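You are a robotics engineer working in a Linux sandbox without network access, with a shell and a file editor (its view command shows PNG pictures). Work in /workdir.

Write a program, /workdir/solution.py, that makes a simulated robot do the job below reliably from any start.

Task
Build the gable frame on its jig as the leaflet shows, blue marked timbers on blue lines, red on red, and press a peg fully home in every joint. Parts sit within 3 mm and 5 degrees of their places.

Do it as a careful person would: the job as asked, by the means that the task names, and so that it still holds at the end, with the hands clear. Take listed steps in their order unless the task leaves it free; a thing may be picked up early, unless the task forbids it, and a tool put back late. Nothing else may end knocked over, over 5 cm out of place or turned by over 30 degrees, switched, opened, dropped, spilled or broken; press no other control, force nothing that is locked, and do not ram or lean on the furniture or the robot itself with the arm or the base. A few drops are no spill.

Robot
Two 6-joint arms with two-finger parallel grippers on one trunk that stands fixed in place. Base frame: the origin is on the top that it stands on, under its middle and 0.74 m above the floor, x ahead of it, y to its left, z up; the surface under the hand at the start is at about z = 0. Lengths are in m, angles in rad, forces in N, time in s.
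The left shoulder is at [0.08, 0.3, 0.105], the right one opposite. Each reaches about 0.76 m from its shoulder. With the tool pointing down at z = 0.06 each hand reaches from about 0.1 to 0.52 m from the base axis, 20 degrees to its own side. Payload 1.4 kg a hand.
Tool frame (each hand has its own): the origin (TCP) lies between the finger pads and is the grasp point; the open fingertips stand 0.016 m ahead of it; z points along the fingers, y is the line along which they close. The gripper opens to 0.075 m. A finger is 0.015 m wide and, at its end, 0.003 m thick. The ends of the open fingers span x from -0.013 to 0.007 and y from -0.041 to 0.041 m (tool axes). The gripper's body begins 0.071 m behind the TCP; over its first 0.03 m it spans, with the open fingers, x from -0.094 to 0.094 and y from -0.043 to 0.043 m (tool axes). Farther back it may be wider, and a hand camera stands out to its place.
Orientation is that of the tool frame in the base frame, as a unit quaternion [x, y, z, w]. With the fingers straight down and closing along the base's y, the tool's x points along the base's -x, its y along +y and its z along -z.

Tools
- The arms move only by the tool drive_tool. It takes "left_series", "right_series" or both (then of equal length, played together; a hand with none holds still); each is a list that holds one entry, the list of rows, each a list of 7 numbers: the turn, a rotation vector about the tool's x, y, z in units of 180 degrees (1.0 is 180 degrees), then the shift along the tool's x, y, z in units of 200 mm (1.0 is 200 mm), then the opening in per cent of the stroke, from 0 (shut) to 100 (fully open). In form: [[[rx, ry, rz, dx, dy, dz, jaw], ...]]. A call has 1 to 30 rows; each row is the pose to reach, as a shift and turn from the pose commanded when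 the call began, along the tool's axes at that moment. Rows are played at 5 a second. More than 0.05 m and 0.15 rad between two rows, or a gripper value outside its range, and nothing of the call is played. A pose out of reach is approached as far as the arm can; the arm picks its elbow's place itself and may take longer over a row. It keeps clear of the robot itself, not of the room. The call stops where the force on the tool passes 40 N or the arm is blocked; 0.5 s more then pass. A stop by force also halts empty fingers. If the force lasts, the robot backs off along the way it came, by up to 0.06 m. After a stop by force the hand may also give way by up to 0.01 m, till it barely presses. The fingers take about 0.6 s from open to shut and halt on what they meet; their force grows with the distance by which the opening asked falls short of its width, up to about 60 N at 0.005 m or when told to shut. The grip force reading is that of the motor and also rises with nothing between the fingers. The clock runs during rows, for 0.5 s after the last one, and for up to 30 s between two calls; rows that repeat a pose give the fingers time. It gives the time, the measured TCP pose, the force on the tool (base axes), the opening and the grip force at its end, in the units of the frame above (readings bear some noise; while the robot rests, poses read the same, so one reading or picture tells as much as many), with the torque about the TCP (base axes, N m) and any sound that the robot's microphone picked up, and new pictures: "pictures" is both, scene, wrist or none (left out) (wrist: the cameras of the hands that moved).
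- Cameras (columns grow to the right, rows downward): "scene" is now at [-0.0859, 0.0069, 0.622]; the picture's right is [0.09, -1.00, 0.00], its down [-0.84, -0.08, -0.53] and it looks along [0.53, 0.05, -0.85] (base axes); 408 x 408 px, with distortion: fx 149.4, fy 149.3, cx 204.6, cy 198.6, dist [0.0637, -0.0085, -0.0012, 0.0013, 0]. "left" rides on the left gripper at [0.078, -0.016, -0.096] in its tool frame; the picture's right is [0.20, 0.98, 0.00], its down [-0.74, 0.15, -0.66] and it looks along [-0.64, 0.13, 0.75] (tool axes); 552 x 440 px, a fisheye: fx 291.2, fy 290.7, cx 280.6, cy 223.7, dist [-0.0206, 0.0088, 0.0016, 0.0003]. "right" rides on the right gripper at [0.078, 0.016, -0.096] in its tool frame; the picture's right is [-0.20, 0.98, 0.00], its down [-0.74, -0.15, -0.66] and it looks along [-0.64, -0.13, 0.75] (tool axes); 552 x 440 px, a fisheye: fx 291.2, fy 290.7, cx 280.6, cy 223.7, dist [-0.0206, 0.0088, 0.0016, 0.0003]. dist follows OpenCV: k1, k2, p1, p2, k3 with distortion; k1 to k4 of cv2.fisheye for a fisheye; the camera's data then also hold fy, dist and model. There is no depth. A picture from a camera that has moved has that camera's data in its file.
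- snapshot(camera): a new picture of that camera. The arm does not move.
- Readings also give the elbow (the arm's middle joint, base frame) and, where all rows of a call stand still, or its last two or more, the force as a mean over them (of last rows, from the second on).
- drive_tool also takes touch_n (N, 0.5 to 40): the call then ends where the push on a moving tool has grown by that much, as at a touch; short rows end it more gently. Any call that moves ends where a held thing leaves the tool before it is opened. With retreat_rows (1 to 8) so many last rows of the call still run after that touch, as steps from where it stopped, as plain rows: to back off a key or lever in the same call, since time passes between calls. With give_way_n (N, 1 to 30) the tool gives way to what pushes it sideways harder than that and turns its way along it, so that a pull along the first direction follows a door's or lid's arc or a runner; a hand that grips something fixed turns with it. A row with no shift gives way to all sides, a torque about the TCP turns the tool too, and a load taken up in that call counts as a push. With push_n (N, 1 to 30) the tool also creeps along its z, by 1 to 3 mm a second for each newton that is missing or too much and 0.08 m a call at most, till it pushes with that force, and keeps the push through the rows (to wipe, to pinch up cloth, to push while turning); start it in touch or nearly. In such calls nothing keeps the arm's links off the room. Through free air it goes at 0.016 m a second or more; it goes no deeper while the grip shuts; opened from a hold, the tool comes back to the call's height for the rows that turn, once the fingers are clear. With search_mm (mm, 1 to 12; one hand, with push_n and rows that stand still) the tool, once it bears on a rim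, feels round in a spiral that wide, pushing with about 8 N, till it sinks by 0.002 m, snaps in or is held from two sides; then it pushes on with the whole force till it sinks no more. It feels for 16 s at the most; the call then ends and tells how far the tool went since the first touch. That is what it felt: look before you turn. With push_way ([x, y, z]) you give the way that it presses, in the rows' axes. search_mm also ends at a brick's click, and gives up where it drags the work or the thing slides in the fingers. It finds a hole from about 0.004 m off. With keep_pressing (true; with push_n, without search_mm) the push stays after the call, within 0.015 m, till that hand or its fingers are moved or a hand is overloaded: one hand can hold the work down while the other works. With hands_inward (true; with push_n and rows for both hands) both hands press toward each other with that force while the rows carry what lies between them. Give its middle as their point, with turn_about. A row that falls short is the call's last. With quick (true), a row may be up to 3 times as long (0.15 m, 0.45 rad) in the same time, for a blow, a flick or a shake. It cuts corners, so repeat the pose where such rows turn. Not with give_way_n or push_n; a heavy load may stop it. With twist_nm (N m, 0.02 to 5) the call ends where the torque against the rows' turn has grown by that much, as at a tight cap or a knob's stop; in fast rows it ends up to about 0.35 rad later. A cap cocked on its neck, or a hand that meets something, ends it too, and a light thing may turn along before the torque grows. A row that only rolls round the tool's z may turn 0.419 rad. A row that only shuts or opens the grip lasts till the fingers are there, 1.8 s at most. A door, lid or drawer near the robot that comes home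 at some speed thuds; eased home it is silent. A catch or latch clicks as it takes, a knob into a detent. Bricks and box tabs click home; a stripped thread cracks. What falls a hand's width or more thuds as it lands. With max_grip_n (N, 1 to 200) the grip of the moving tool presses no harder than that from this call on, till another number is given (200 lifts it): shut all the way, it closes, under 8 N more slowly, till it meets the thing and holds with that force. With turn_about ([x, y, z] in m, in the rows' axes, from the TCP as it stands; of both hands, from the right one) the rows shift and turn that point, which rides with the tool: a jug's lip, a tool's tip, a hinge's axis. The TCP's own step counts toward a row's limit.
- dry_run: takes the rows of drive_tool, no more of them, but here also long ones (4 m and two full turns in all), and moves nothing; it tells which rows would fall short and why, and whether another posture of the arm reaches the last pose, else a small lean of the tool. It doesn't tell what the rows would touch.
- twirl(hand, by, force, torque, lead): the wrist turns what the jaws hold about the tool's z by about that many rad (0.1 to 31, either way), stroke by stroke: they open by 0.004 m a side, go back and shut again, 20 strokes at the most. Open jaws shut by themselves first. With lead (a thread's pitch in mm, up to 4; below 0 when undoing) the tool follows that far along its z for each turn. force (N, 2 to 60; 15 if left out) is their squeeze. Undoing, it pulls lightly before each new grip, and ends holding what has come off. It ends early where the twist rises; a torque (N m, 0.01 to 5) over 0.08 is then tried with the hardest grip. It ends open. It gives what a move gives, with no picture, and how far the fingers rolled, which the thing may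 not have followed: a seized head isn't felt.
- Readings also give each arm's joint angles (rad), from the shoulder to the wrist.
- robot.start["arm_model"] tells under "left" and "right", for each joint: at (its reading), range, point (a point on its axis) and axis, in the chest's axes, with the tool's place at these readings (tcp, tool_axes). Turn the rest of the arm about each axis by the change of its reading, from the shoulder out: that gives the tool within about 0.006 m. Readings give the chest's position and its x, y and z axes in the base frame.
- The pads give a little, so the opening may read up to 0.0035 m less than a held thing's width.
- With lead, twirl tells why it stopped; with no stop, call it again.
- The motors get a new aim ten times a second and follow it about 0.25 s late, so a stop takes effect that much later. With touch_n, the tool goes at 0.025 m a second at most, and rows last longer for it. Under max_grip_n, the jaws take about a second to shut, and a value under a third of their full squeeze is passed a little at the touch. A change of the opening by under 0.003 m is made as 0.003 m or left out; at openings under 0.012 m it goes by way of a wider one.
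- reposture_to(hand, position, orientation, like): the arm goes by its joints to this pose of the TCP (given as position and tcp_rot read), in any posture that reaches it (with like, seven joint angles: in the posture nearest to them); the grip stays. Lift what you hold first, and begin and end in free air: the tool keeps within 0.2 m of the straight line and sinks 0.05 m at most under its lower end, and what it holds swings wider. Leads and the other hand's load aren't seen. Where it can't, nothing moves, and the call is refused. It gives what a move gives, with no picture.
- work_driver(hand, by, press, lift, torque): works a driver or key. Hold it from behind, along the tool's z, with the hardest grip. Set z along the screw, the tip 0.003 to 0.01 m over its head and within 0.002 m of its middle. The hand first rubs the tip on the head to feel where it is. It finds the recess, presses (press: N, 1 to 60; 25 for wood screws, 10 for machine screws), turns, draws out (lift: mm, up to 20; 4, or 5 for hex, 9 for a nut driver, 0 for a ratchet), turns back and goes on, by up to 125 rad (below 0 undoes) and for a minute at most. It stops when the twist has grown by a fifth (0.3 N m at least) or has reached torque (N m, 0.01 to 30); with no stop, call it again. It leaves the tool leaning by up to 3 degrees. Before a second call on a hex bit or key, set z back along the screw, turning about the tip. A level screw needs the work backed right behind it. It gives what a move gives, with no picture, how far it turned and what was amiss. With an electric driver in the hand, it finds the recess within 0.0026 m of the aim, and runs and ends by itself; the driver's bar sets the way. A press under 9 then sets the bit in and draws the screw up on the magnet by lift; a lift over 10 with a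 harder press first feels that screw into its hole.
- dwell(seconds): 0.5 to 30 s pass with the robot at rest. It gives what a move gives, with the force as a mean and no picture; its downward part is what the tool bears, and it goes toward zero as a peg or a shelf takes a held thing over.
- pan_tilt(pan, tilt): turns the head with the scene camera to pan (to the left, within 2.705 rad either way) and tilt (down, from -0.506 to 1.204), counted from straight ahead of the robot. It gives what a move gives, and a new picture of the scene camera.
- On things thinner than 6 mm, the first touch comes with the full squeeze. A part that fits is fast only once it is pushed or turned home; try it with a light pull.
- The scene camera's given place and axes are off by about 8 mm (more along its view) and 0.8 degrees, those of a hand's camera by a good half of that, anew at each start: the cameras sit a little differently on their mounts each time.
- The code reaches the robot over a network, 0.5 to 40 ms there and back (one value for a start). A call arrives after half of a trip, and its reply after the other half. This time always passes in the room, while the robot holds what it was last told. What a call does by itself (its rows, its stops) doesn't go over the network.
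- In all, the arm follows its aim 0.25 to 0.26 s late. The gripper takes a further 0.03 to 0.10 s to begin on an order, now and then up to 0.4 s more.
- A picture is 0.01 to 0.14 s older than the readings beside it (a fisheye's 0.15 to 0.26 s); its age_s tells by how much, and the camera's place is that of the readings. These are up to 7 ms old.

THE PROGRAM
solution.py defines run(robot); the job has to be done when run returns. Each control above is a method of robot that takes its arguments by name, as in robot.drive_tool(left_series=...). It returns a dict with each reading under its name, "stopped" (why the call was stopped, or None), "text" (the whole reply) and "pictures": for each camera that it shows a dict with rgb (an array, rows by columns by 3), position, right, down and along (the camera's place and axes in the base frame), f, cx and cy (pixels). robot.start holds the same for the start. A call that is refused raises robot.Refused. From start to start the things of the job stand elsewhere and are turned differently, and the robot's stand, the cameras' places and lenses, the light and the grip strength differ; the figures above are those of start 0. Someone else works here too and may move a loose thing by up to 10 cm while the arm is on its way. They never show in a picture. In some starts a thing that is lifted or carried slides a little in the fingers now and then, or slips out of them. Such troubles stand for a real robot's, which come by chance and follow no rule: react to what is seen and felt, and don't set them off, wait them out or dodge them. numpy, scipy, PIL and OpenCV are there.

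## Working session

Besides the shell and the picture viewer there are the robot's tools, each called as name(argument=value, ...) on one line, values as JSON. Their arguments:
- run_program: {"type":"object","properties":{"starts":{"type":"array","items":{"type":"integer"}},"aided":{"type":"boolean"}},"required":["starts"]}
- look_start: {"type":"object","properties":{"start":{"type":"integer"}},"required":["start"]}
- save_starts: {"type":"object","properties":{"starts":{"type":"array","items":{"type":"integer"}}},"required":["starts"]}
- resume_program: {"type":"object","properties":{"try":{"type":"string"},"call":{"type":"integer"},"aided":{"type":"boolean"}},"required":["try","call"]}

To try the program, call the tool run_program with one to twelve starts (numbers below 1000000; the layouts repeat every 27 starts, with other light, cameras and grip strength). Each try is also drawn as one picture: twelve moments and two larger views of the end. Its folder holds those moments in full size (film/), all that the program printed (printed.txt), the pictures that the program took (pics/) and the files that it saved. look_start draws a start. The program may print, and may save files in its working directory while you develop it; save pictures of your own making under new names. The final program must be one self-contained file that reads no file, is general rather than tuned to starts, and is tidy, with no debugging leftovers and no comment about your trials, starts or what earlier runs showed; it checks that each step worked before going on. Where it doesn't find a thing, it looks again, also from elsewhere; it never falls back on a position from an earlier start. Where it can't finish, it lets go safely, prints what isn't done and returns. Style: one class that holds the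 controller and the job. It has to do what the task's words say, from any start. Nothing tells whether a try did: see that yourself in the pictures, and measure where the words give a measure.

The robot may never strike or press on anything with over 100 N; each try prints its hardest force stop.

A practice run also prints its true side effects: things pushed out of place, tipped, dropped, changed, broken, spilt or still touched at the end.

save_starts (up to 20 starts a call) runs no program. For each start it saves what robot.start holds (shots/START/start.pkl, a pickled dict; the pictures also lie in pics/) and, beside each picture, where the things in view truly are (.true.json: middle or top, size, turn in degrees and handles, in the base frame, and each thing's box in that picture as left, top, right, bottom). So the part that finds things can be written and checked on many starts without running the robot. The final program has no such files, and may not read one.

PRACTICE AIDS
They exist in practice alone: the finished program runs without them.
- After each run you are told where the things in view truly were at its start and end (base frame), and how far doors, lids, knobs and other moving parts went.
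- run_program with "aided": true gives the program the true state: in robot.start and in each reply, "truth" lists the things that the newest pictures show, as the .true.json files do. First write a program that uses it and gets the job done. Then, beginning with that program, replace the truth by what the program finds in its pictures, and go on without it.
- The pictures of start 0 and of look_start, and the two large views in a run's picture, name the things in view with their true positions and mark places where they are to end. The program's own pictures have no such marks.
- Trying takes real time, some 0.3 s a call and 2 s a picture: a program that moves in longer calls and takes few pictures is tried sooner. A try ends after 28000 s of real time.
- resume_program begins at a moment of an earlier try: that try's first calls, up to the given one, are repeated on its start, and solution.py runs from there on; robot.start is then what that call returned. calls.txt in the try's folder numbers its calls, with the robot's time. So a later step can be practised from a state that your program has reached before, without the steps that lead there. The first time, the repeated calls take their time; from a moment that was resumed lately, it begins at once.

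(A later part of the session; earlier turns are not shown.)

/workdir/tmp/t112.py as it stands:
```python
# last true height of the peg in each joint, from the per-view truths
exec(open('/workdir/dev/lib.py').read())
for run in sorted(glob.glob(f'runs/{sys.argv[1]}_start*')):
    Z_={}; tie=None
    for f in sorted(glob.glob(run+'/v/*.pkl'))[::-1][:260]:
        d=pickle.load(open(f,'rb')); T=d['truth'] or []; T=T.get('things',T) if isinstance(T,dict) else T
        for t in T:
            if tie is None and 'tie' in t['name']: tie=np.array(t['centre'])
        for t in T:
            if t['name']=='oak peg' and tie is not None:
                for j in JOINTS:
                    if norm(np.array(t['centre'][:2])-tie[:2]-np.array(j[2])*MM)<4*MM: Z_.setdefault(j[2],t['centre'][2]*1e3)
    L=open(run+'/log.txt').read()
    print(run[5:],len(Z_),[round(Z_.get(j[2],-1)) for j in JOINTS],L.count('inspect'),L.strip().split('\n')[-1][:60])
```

run_program(starts=[44,45,54,55,56,57,58,59,60,61], aided=true)

```text
start 44: the program ran to its end; ended at 1489 s after 662 calls; force stops 0; side effects: none; picture: runs/047_start44/film.png
truly, at the start (base frame, m): tie beam middle [0.382, 0.341, 0.01], turned 0.0 degrees; collar beam middle [0.27, 0.557, 0.01], turned -137.0 degrees; blue marked post middle [0.325, 0.441, 0.01], turned -6.0 degrees; blue marked brace middle [0.241, -0.221, 0.01], turned -5.0 degrees; blue marked rafter middle [0.375, -0.17, 0.01], turned 0.0 degrees; red marked post middle [0.438, -0.404, 0.01], turned -5.0 degrees; red marked brace middle [0.46, 0.517, 0.01], turned 23.0 degrees; red marked rafter middle [0.437, 0.386, 0.01], turned 1.0 degrees; oak peg middle [0.641, -0.267, 0.007], turned -61.0 degrees; oak peg middle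 [0.212, -0.404, 0.007], turned -151.0 degrees; oak peg middle [0.481, -0.236, 0.007], turned 149.0 degrees; oak peg middle [0.175, -0.15, 0.007], turned -33.0 degrees; oak peg middle [0.416, -0.247, 0.007], turned -11.0 degrees; oak peg middle [0.576, -0.315, 0.007], turned 117.0 degrees; oak peg middle [0.322, -0.417, 0.007], turned -168.0 degrees; oak peg middle [0.39, -0.217, 0.007], turned 69.0 degrees
truly, at the end (base frame, m): tie beam middle [0.368, 0.081, 0.022], turned -90.0 degrees; collar beam middle [0.44, 0.081, 0.022], turned -90.0 degrees; blue marked post middle [0.306, 0.185, 0.022], turned 1.0 degrees; blue marked brace middle [0.336, 0.153, 0.022], turned -45.0 degrees; blue marked rafter middle [0.43, 0.168, 0.022], turned -45.0 degrees; red marked post middle [0.306, -0.024, 0.022], turned 0.0 degrees; red marked brace middle [0.336, 0.008, 0.022], turned 45.0 degrees; red marked rafter middle [0.43, -0.007, 0.022], turned 45.0 degrees; oak peg middle [0.368, 0.041, 0.03], turned 27.0 degrees; oak peg middle [0.368, 0.186, 0.03], turned 67.0 degrees; oak peg middle [0.368, 0.231, 0.03], turned 75.0 degrees; oak peg middle [0.368, -0.069, 0.03], turned 48.0 degrees; oak peg middle [0.303, -0.024, 0.03], turned 41.0 degrees; oak peg middle [0.44, 0.003, 0.03], turned 55.0 degrees; oak peg middle [0.368, -0.024, 0.03], turned 38.0 degrees; oak peg middle [0.368, 0.121, 0.03], turned 65.0 degrees
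 8 11 662

start 45: the program ran to its end; ended at 1390 s after 628 calls; force stops 0; side effects: none; picture: runs/047_start45/film.png
truly, at the start (base frame, m): tie beam middle [0.446, 0.333, 0.01], turned -3.0 degrees; collar beam middle [0.631, 0.509, 0.01], turned 1.0 degrees; blue marked post middle [0.319, 0.513, 0.01], turned 154.0 degrees; blue marked brace middle [0.298, -0.237, 0.01], turned -3.0 degrees; blue marked rafter middle [0.327, -0.175, 0.01], turned -4.0 degrees; red marked post middle [0.459, -0.226, 0.01], turned 4.0 degrees; red marked brace middle [0.506, 0.444, 0.01], turned 5.0 degrees; red marked rafter middle [0.406, 0.388, 0.01], turned 2.0 degrees; oak peg middle [0.125, 0.06, 0.007], turned 151.0 degrees; oak peg middle [0.395, -0.433, 0.007], turned 94.0 degrees; oak peg middle [0.136, -0.195, 0.007], turned 90.0 degrees; oak peg middle [0.439, -0.381, 0.007], turned -62.0 degrees; oak peg middle [0.343, -0.393, 0.007], turned 42.0 degrees; oak peg middle [0.322, -0.292, 0.025], turned -179.0 degrees; oak peg middle [0.643, -0.295, 0.007], turned 121.0 degrees; oak peg middle [0.57, -0.208, 0.007], turned -27.0 degrees
truly, at the end (base frame, m): tie beam middle [0.368, 0.08, 0.022], turned -90.0 degrees; collar beam middle [0.44, 0.08, 0.022], turned -90.0 degrees; blue marked post middle [0.306, 0.185, 0.022], turned 0.0 degrees; blue marked brace middle [0.336, 0.153, 0.022], turned -45.0 degrees; blue marked rafter middle [0.43, 0.168, 0.022], turned -45.0 degrees; red marked post middle [0.306, -0.025, 0.022], turned 0.0 degrees; red marked brace middle [0.336, 0.008, 0.022], turned 45.0 degrees; red marked rafter middle [0.43, -0.007, 0.022], turned 45.0 degrees; oak peg middle [0.368, 0.12, 0.03],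 turned 39.0 degrees; oak peg middle [0.368, 0.185, 0.03], turned 89.0 degrees; oak peg middle [0.44, 0.002, 0.03], turned 19.0 degrees; oak peg middle [0.304, 0.186, 0.03], turned 82.0 degrees; oak peg middle [0.368, -0.07, 0.03], turned 61.0 degrees; oak peg middle [0.303, -0.025, 0.03], turned -134.0 degrees; oak peg middle [0.368, 0.04, 0.03], turned 29.0 degrees; oak peg middle [0.368, -0.025, 0.03], turned 22.0 degrees
TROUBLE the fingers missed the peg 575
 8 11 628

start 54: the program ran to its end; ended at 1358 s after 621 calls; force stops 0; side effects: none; picture: runs/047_start54/film.png
truly, at the start (base frame, m): tie beam middle [0.402, 0.338, 0.01], turned 1.0 degrees; collar beam middle [0.293, 0.577, 0.01], turned -66.0 degrees; blue marked post middle [0.234, 0.447, 0.01], turned 0.0 degrees; blue marked brace middle [0.398, -0.404, 0.01], turned -6.0 degrees; blue marked rafter middle [0.437, -0.159, 0.01], turned 2.0 degrees; red marked post middle [0.397, -0.206, 0.01], turned -1.0 degrees; red marked brace middle [0.483, 0.461, 0.01], turned 1.0 degrees; red marked rafter middle [0.374, 0.398, 0.01], turned 1.0 degrees; oak peg middle [0.229, -0.351, 0.007], turned 133.0 degrees; oak peg middle [0.182, 0.027, 0.007], turned 62.0 degrees; oak peg middle [0.345, -0.253, 0.007], turned 35.0 degrees; oak peg middle [0.417, -0.257, 0.007], turned -13.0 degrees; oak peg middle [0.207, -0.117, 0.011], turned 170.0 degrees; oak peg middle [0.628, -0.206, 0.007], turned -38.0 degrees; oak peg middle [0.285, -0.402, 0.007], turned 139.0 degrees; oak peg middle [0.512, -0.256, 0.007], turned -92.0 degrees
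truly, at the end (base frame, m): tie beam middle [0.368, 0.081, 0.022], turned -90.0 degrees; collar beam middle [0.44, 0.081, 0.022], turned -90.0 degrees; blue marked post middle [0.306, 0.185, 0.022], turned 1.0 degrees; blue marked brace middle [0.336, 0.153, 0.022], turned -45.0 degrees; blue marked rafter middle [0.431, 0.168, 0.022], turned -45.0 degrees; red marked post middle [0.306, -0.024, 0.022], turned 0.0 degrees; red marked brace middle [0.336, 0.008, 0.022], turned 45.0 degrees; red marked rafter middle [0.43, -0.007, 0.022], turned 45.0 degrees; oak peg middle [0.368, 0.041, 0.03], turned 48.0 degrees; oak peg middle [0.368, -0.069, 0.031], turned 37.0 degrees; oak peg middle [0.368, 0.231, 0.031], turned 74.0 degrees; oak peg middle [0.368, 0.186, 0.03], turned 42.0 degrees; oak peg middle [0.303, -0.024, 0.03], turned 62.0 degrees; oak peg middle [0.518, 0.081, 0.03], turned 44.0 degrees; oak peg middle [0.368, 0.121, 0.03], turned 59.0 degrees; oak peg middle [0.368, -0.024, 0.03], turned 2.0 degrees
TROUBLE a peg has moved 244
 8 11 621

start 55: the program ran to its end; ended at 1735 s after 760 calls; force stops 0; side effects: none; picture: runs/047_start55/film.png
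truly, at the start (base frame, m): tie beam middle [0.353, 0.339, 0.01], turned -2.0 degrees; collar beam middle [0.46, 0.571, 0.01], turned 15.0 degrees; blue marked post middle [0.238, 0.472, 0.01], turned 13.0 degrees; blue marked brace middle [0.257, -0.221, 0.01], turned -1.0 degrees; blue marked rafter middle [0.348, -0.173, 0.01], turned -1.0 degrees; red marked post middle [0.448, -0.218, 0.01], turned 4.0 degrees; red marked brace middle [0.452, 0.461, 0.01], turned 18.0 degrees; red marked rafter middle [0.375, 0.385, 0.01], turned 0.0 degrees; oak peg middle [0.665, -0.311, 0.007], turned -69.0 degrees; oak peg middle [0.12, -0.199, 0.007], turned -81.0 degrees; oak peg middle [0.61, -0.184, 0.007], turned 90.0 degrees; oak peg middle [0.391, -0.267, 0.007], turned -9.0 degrees; oak peg middle [0.43, -0.371, 0.007], turned 64.0 degrees; oak peg middle [0.341, -0.262, 0.007], turned 3.0 degrees; oak peg middle [0.652, -0.189, 0.007], turned 106.0 degrees; oak peg middle [0.155, -0.26, 0.007], turned 176.0 degrees
truly, at the end (base frame, m): tie beam middle [0.368, 0.081, 0.022], turned -90.0 degrees; collar beam middle [0.44, 0.081, 0.022], turned -90.0 degrees; blue marked post middle [0.306, 0.185, 0.022], turned 1.0 degrees; blue marked brace middle [0.336, 0.153, 0.022], turned -44.0 degrees; blue marked rafter middle [0.431, 0.169, 0.022], turned -45.0 degrees; red marked post middle [0.306, -0.024, 0.022], turned 0.0 degrees; red marked brace middle [0.336, 0.008, 0.022], turned 45.0 degrees; red marked rafter middle [0.431, -0.007, 0.022], turned 45.0 degrees; oak peg middle [0.518, 0.081, 0.03], turned 38.0 degrees; oak peg middle [0.44, 0.003, 0.03], turned 28.0 degrees; oak peg middle [0.303, -0.024, 0.03], turned 10.0 degrees; oak peg middle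 [0.368, 0.186, 0.03], turned 88.0 degrees; oak peg middle [0.368, -0.024, 0.03], turned 62.0 degrees; oak peg middle [0.369, 0.121, 0.03], turned 77.0 degrees; oak peg middle [0.303, 0.185, 0.03], turned 40.0 degrees; oak peg middle [0.368, 0.041, 0.03], turned 66.0 degrees
TROUBLE a peg has moved 293
TROUBLE a peg has moved 341
TROUBLE a peg has moved 485
TROUBLE a peg has moved 592
TROUBLE a peg lies closer to something than it seemed 601
TROUBLE the right arm does not reach there 706
 8 11 760

start 56: the program ran to its end; ended at 1585 s after 656 calls; force stops 0; side effects: none; picture: runs/047_start56/film.png
truly, at the start (base frame, m): tie beam middle [0.358, 0.317, 0.01], turned 1.0 degrees; collar beam middle [0.255, 0.578, 0.01], turned 79.0 degrees; blue marked post middle [0.123, 0.514, 0.01], turned 12.0 degrees; blue marked brace middle [0.235, -0.211, 0.01], turned 0.0 degrees; blue marked rafter middle [0.275, -0.17, 0.01], turned 0.0 degrees; red marked post middle [0.406, -0.214, 0.01], turned -4.0 degrees; red marked brace middle [0.476, 0.465, 0.01], turned 18.0 degrees; red marked rafter middle [0.239, 0.4, 0.01], turned -14.0 degrees; oak peg middle [0.456, -0.154, 0.007], turned 91.0 degrees; oak peg middle [-0.004, -0.198, 0.007], turned -41.0 degrees; oak peg middle [0.502, -0.373, 0.007], turned -125.0 degrees; oak peg middle [0.085, -0.066, 0.007], turned 155.0 degrees; oak peg middle [0.425, -0.373, 0.007], turned 2.0 degrees; oak peg middle [0.504, -0.267, 0.007], turned -10.0 degrees; oak peg middle [0.355, -0.392, 0.007], turned 163.0 degrees; oak peg middle [0.233, -0.402, 0.007], turned -68.0 degrees
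truly, at the end (base frame, m): tie beam middle [0.268, 0.081, 0.022], turned -90.0 degrees; collar beam middle [0.34, 0.081, 0.022], turned -90.0 degrees; blue marked post middle [0.206, 0.185, 0.022], turned 0.0 degrees; blue marked brace middle [0.236, 0.153, 0.022], turned -45.0 degrees; blue marked rafter middle [0.331, 0.169, 0.022], turned -45.0 degrees; red marked post middle [0.206, -0.024, 0.022], turned 0.0 degrees; red marked brace middle [0.236, 0.008, 0.022], turned 45.0 degrees; red marked rafter middle [0.331, -0.007, 0.022], turned 45.0 degrees; oak peg middle [0.268, 0.041, 0.03], turned 38.0 degrees; oak peg middle [0.418, 0.081, 0.03], turned 38.0 degrees; oak peg middle [0.268, -0.024, 0.03], turned 49.0 degrees; oak peg middle [0.203, -0.024, 0.03], turned 23.0 degrees; oak peg middle [0.268, 0.186, 0.03], turned 37.0 degrees; oak peg middle [0.341, 0.003, 0.03], turned 43.0 degrees; oak peg middle [0.268, 0.121, 0.03], turned 47.0 degrees; oak peg middle [0.34, 0.159, 0.03], turned 61.0 degrees
TROUBLE the left arm stopped short (stopped in row 8 (left hand): the held thing left the tool; the commanded
TROUBLE the right arm stopped short (out of reach) 533
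TROUBLE the left arm stopped short (out of reach) 544
TROUBLE the right arm stopped short (out of reach) 550
TROUBLE the right arm stopped short (out of reach) 554
TROUBLE the right arm stopped short (out of reach) 562
TROUBLE the right arm stopped short (out of reach) 573
TROUBLE the left arm stopped short (out of reach) 584
TROUBLE the right arm stopped short (out of reach) 593
 8 11 656

start 57: the program ran to its end; ended at 1537 s after 696 calls; force stops 0; side effects: none; picture: runs/047_start57/film.png
truly, at the start (base frame, m): tie beam middle [0.345, 0.332, 0.01], turned -4.0 degrees; collar beam middle [0.248, 0.523, 0.01], turned 18.0 degrees; blue marked post middle [0.257, 0.433, 0.01], turned -2.0 degrees; blue marked brace middle [0.201, -0.225, 0.01], turned -4.0 degrees; blue marked rafter middle [0.337, -0.17, 0.01], turned -5.0 degrees; red marked post middle [0.415, -0.225, 0.01], turned 0.0 degrees; red marked brace middle [0.581, 0.41, 0.01], turned 0.0 degrees; red marked rafter middle [0.313, 0.386, 0.01], turned 2.0 degrees; oak peg middle [0.336, -0.397, 0.007], turned 64.0 degrees; oak peg middle [0.522, -0.224, 0.007], turned -114.0 degrees; oak peg middle [0.456, -0.409, 0.007], turned -143.0 degrees; oak peg middle [0.544, -0.174, 0.007], turned -171.0 degrees; oak peg middle [0.405, -0.256, 0.006], turned 30.0 degrees; oak peg middle [0.533, -0.053, 0.006], turned -20.0 degrees; oak peg middle [0.237, -0.426, 0.007], turned -132.0 degrees; oak peg middle [0.449, -0.287, 0.007], turned 134.0 degrees
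truly, at the end (base frame, m): tie beam middle [0.319, 0.079, 0.022], turned -90.0 degrees; collar beam middle [0.391, 0.079, 0.022], turned -90.0 degrees; blue marked post middle [0.258, 0.185, 0.022], turned 0.0 degrees; blue marked brace middle [0.287, 0.152, 0.022], turned -45.0 degrees; blue marked rafter middle [0.382, 0.167, 0.022], turned -45.0 degrees; red marked post middle [0.256, -0.025, 0.022], turned 0.0 degrees; red marked brace middle [0.286, 0.007, 0.022], turned 45.0 degrees; red marked rafter middle [0.381, -0.008, 0.022], turned 45.0 degrees; oak peg middle [0.319, -0.07, 0.031], turned 43.0 degrees; oak peg middle [0.392, 0.157, 0.031], turned 86.0 degrees; oak peg middle [0.391, 0.001, 0.03], turned 46.0 degrees; oak peg middle [0.469, 0.079, 0.03], turned 39.0 degrees; oak peg middle [0.253, -0.025, 0.03], turned 48.0 degrees; oak peg middle [0.319, 0.119, 0.03], turned 27.0 degrees; oak peg middle [0.318, -0.026, 0.03], turned -118.0 degrees; oak peg middle [0.32, 0.184, 0.03], turned -7.0 degrees
TROUBLE the jig is not where it was 538
TROUBLE the fingers missed the peg 563
TROUBLE a peg has moved 613
 8 11 696

start 58: the program ran to its end; ended at 1503 s after 669 calls; force stops 0; side effects: none; picture: runs/047_start58/film.png
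truly, at the start (base frame, m): tie beam middle [0.397, 0.324, 0.01], turned -5.0 degrees; collar beam middle [0.433, 0.538, 0.01], turned 100.0 degrees; blue marked post middle [0.292, 0.452, 0.01], turned 20.0 degrees; blue marked brace middle [0.279, -0.223, 0.01], turned -2.0 degrees; blue marked rafter middle [0.362, -0.158, 0.01], turned 0.0 degrees; red marked post middle [0.575, -0.265, 0.01], turned 103.0 degrees; red marked rafter middle [0.375, 0.385, 0.01], turned 0.0 degrees; oak peg middle [0.441, -0.404, 0.007], turned -3.0 degrees; oak peg middle [0.189, -0.276, 0.007], turned -126.0 degrees; oak peg middle [0.549, -0.134, 0.006], turned -66.0 degrees; oak peg middle [0.136, -0.242, 0.007], turned -57.0 degrees; oak peg middle [0.521, -0.284, 0.007], turned -82.0 degrees; oak peg middle [0.384, -0.213, 0.007], turned 160.0 degrees; oak peg middle [0.147, -0.172, 0.007], turned -101.0 degrees; oak peg middle [0.281, -0.458, 0.007], turned 74.0 degrees; peg block middle [0.375, -0.31, 0.013], turned -90.0 degrees
truly, at the end (base frame, m): tie beam middle [0.369, 0.081, 0.022], turned -90.0 degrees; collar beam middle [0.441, 0.081, 0.022], turned -90.0 degrees; blue marked post middle [0.306, 0.185, 0.022], turned 1.0 degrees; blue marked brace middle [0.336, 0.153, 0.022], turned -45.0 degrees; blue marked rafter middle [0.431, 0.169, 0.022], turned -45.0 degrees; red marked post middle [0.307, -0.024, 0.022], turned 0.0 degrees; red marked brace middle [0.336, 0.008, 0.022], turned 45.0 degrees; red marked rafter middle [0.431, -0.006, 0.022], turned 45.0 degrees; oak peg middle [0.369, 0.041, 0.03], turned 72.0 degrees; oak peg middle [0.368, 0.231, 0.03], turned 80.0 degrees; oak peg middle [0.303, -0.024, 0.03], turned 15.0 degrees; oak peg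 middle [0.519, 0.081, 0.03], turned -7.0 degrees; oak peg middle [0.368, 0.186, 0.03], turned 87.0 degrees; oak peg middle [0.44, 0.159, 0.03], turned 70.0 degrees; oak peg middle [0.303, 0.185, 0.03], turned 37.0 degrees; oak peg middle [0.369, -0.024, 0.03], turned 22.0 degrees
TROUBLE a peg has moved 534
 8 11 669

start 59: the program ran to its end; ended at 1441 s after 646 calls; force stops 0; side effects: none; picture: runs/047_start59/film.png
truly, at the start (base frame, m): tie beam middle [0.366, 0.273, 0.01], turned -1.0 degrees; collar beam middle [0.296, 0.436, 0.01], turned -4.0 degrees; blue marked post middle [0.459, 0.533, 0.01], turned -26.0 degrees; blue marked brace middle [0.286, -0.284, 0.01], turned 1.0 degrees; blue marked rafter middle [0.369, -0.23, 0.01], turned -1.0 degrees; red marked post middle [0.465, -0.275, 0.01], turned 0.0 degrees; red marked brace middle [0.575, 0.394, 0.01], turned -13.0 degrees; red marked rafter middle [0.354, 0.33, 0.01], turned -4.0 degrees; oak peg middle [0.636, -0.271, 0.007], turned 82.0 degrees; oak peg middle [0.168, -0.408, 0.007], turned -118.0 degrees; oak peg middle [0.158, -0.304, 0.007], turned 76.0 degrees; oak peg middle [0.169, -0.21, 0.007], turned -67.0 degrees; oak peg middle [0.117, -0.051, 0.007], turned -73.0 degrees; oak peg middle [0.47, -0.444, 0.007], turned 47.0 degrees; oak peg middle [0.441, -0.187, 0.007], turned -168.0 degrees; oak peg middle [0.348, -0.483, 0.007], turned -123.0 degrees
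truly, at the end (base frame, m): tie beam middle [0.369, 0.031, 0.022], turned -90.0 degrees; collar beam middle [0.441, 0.031, 0.022], turned -90.0 degrees; blue marked post middle [0.306, 0.135, 0.022], turned 0.0 degrees; blue marked brace middle [0.336, 0.103, 0.022], turned -45.0 degrees; blue marked rafter middle [0.431, 0.119, 0.022], turned -45.0 degrees; red marked post middle [0.307, -0.075, 0.022], turned 0.0 degrees; red marked brace middle [0.336, -0.042, 0.022], turned 45.0 degrees; red marked rafter middle [0.431, -0.056, 0.022], turned 45.0 degrees; oak peg middle [0.369, -0.074, 0.03], turned 18.0 degrees; oak peg middle [0.304, -0.074, 0.03], turned 15.0 degrees; oak peg middle [0.369, -0.009, 0.03], turned 41.0 degrees; oak peg middle [0.303, 0.135, 0.03], turned 33.0 degrees; oak peg middle [0.518, 0.032, 0.03], turned 58.0 degrees; oak peg middle [0.369, -0.119, 0.03], turned 35.0 degrees; oak peg middle [0.369, 0.07, 0.03], turned 50.0 degrees; oak peg middle [0.441, -0.047, 0.03], turned 56.0 degrees
TROUBLE the blue brace has moved 144
 8 11 646

start 60: the program ran to its end; ended at 1382 s after 622 calls; force stops 0; side effects: none; picture: runs/047_start60/film.png
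truly, at the start (base frame, m): tie beam middle [0.412, 0.325, 0.01], turned -1.0 degrees; collar beam middle [0.385, 0.606, 0.01], turned 174.0 degrees; blue marked post middle [0.251, 0.493, 0.01], turned -32.0 degrees; blue marked brace middle [0.218, -0.222, 0.01], turned -11.0 degrees; blue marked rafter middle [0.375, -0.17, 0.01], turned 0.0 degrees; red marked post middle [0.572, -0.229, 0.01], turned -173.0 degrees; red marked brace middle [0.447, 0.454, 0.01], turned 2.0 degrees; red marked rafter middle [0.394, 0.38, 0.01], turned 2.0 degrees; oak peg middle [0.244, -0.417, 0.007], turned -5.0 degrees; oak peg middle [0.189, -0.35, 0.007], turned 141.0 degrees; oak peg middle [0.408, -0.229, 0.007], turned 66.0 degrees; oak peg middle [0.325, -0.141, 0.006], turned -111.0 degrees; oak peg middle [0.296, -0.405, 0.007], turned 80.0 degrees; oak peg middle [0.46, -0.129, 0.014], turned -68.0 degrees; oak peg middle [0.347, -0.44, 0.007], turned -156.0 degrees; oak peg middle [0.523, -0.324, 0.007], turned -3.0 degrees
truly, at the end (base frame, m): tie beam middle [0.368, 0.081, 0.022], turned -90.0 degrees; collar beam middle [0.44, 0.081, 0.022], turned -90.0 degrees; blue marked post middle [0.306, 0.185, 0.022], turned 0.0 degrees; blue marked brace middle [0.336, 0.153, 0.022], turned -45.0 degrees; blue marked rafter middle [0.431, 0.169, 0.022], turned -45.0 degrees; red marked post middle [0.307, -0.024, 0.022], turned 0.0 degrees; red marked brace middle [0.336, 0.008, 0.022], turned 45.0 degrees; red marked rafter middle [0.431, -0.007, 0.022], turned 45.0 degrees; oak peg middle [0.44, 0.159, 0.03], turned 71.0 degrees; oak peg middle [0.303, -0.024, 0.03], turned 17.0 degrees; oak peg middle [0.368, 0.186, 0.03], turned 72.0 degrees; oak peg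 middle [0.303, 0.185, 0.03], turned 42.0 degrees; oak peg middle [0.368, 0.231, 0.03], turned 82.0 degrees; oak peg middle [0.44, 0.003, 0.03], turned 57.0 degrees; oak peg middle [0.368, 0.121, 0.03], turned 79.0 degrees; oak peg middle [0.518, 0.081, 0.03], turned 44.0 degrees
 8 11 622

start 61: the program ran to its end; ended at 1975 s after 874 calls; force stops 0; side effects: none; picture: runs/047_start61/film.png
truly, at the start (base frame, m): tie beam middle [0.388, 0.344, 0.01], turned -1.0 degrees; collar beam middle [0.289, 0.502, 0.01], turned -2.0 degrees; blue marked post middle [0.375, 0.584, 0.01], turned -18.0 degrees; blue marked brace middle [0.285, -0.225, 0.01], turned 0.0 degrees; blue marked rafter middle [0.308, -0.18, 0.01], turned -3.0 degrees; red marked post middle [0.578, -0.252, 0.01], turned 25.0 degrees; red marked brace middle [0.471, 0.442, 0.01], turned -1.0 degrees; red marked rafter middle [0.385, 0.388, 0.01], turned 1.0 degrees; oak peg middle [0.12, -0.141, 0.007], turned 103.0 degrees; oak peg middle [0.3, -0.264, 0.007], turned -19.0 degrees; oak peg middle [0.446, -0.404, 0.007], turned -148.0 degrees; oak peg middle [0.415, -0.132, 0.012], turned -70.0 degrees; oak peg middle [0.347, -0.135, 0.012], turned -99.0 degrees; oak peg middle [0.492, -0.143, 0.006], turned -99.0 degrees; oak peg middle [0.563, -0.146, 0.006], turned 126.0 degrees; oak peg middle [0.474, -0.214, 0.007], turned -54.0 degrees
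truly, at the end (base frame, m): tie beam middle [0.369, 0.081, 0.022], turned -90.0 degrees; collar beam middle [0.441, 0.081, 0.022], turned -90.0 degrees; blue marked post middle [0.306, 0.185, 0.022], turned 0.0 degrees; blue marked brace middle [0.336, 0.153, 0.022], turned -45.0 degrees; blue marked rafter middle [0.431, 0.169, 0.022], turned -45.0 degrees; red marked post middle [0.307, -0.024, 0.022], turned 0.0 degrees; red marked brace middle [0.336, 0.008, 0.022], turned 45.0 degrees; red marked rafter middle [0.431, -0.006, 0.022], turned 45.0 degrees; oak peg middle [0.518, 0.081, 0.03], turned -6.0 degrees; oak peg middle [0.369, -0.069, 0.03], turned 42.0 degrees; oak peg middle [0.44, 0.159, 0.03], turned 43.0 degrees; oak peg middle [0.368, 0.186, 0.03], turned 43.0 degrees; oak peg middle [0.441, 0.003, 0.03], turned 73.0 degrees; oak peg middle [0.303, -0.024, 0.03], turned -31.0 degrees; oak peg middle [0.368, 0.121, 0.03], turned -143.0 degrees; oak peg middle [0.368, 0.231, 0.03], turned 79.0 degrees
TROUBLE a peg has moved 314
TROUBLE a peg has moved 618
TROUBLE the fingers missed the peg 670
TROUBLE the fingers missed the peg 745
TROUBLE no grip suits the peg 752
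 8 11 874
```

```bash
cd /workdir; python3 tmp/t112.py 047 | cut -c1-200; python3 tmp/t102.py 047 | tail -8 | cut -c1-200
```

```text
047_start44 10 [30, 30, 30, 30, 30, 30, 30, 30, 30, 30, -1] 2 The frame is built and every peg is home.
047_start45 9 [30, 30, 30, -1, 30, 30, 30, 30, 30, 30, -1] 2 The frame is built and every peg is home.
047_start54 10 [31, 31, 30, 30, 30, 30, 30, -1, 30, 30, 30] 2 The frame is built and every peg is home.
047_start55 11 [30, 30, 30, 30, 30, 30, 30, 30, 30, 30, 30] 2 The frame is built and every peg is home.
047_start56 9 [31, -1, 30, 30, 30, 30, 30, -1, 30, 30, 30] 2 The frame is built and every peg is home.
047_start57 9 [31, 30, 30, 31, -1, 30, 30, -1, 30, 30, 30] 1 The frame is built and every peg is home.
047_start58 11 [30, 30, 30, 30, 30, 30, 30, 30, 30, 30, 30] 2 The frame is built and every peg is home.
047_start59 10 [30, 31, 30, -1, 30, 30, 30, 30, 30, 30, 30] 2 The frame is built and every peg is home.
047_start60 9 [30, 30, 30, 30, -1, 30, 30, 30, 30, 30, -1] 1 The frame is built and every peg is home.
047_start61 11 [30, 30, 30, 30, 30, 30, 30, 30, 30, 30, 30] 2 The frame is built and every peg is home.
(np.float64(0.0), np.float64(-105.0)) 10 0.9 [-0.92  0.19]
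(np.float64(0.0), np.float64(-40.0)) 11 0.91 [-0.93 -0.13]
(np.float64(0.0), np.float64(40.0)) 11 0.91 [-0.21 -0.24]
(np.float64(0.0), np.float64(105.0)) 12 0.83 [-2.03  0.58]
(np.float64(0.0), np.float64(150.0)) 11 0.91 [-1.54  0.47]
(np.float64(72.0), np.float64(-78.0)) 13 0.77 [-1.58  0.12]
(np.float64(72.0), np.float64(78.0)) 13 0.77 [-0.77  0.82]
(np.float64(150.0), np.float64(0.0)) 18 0.56 [-0.83 -0.15]
```

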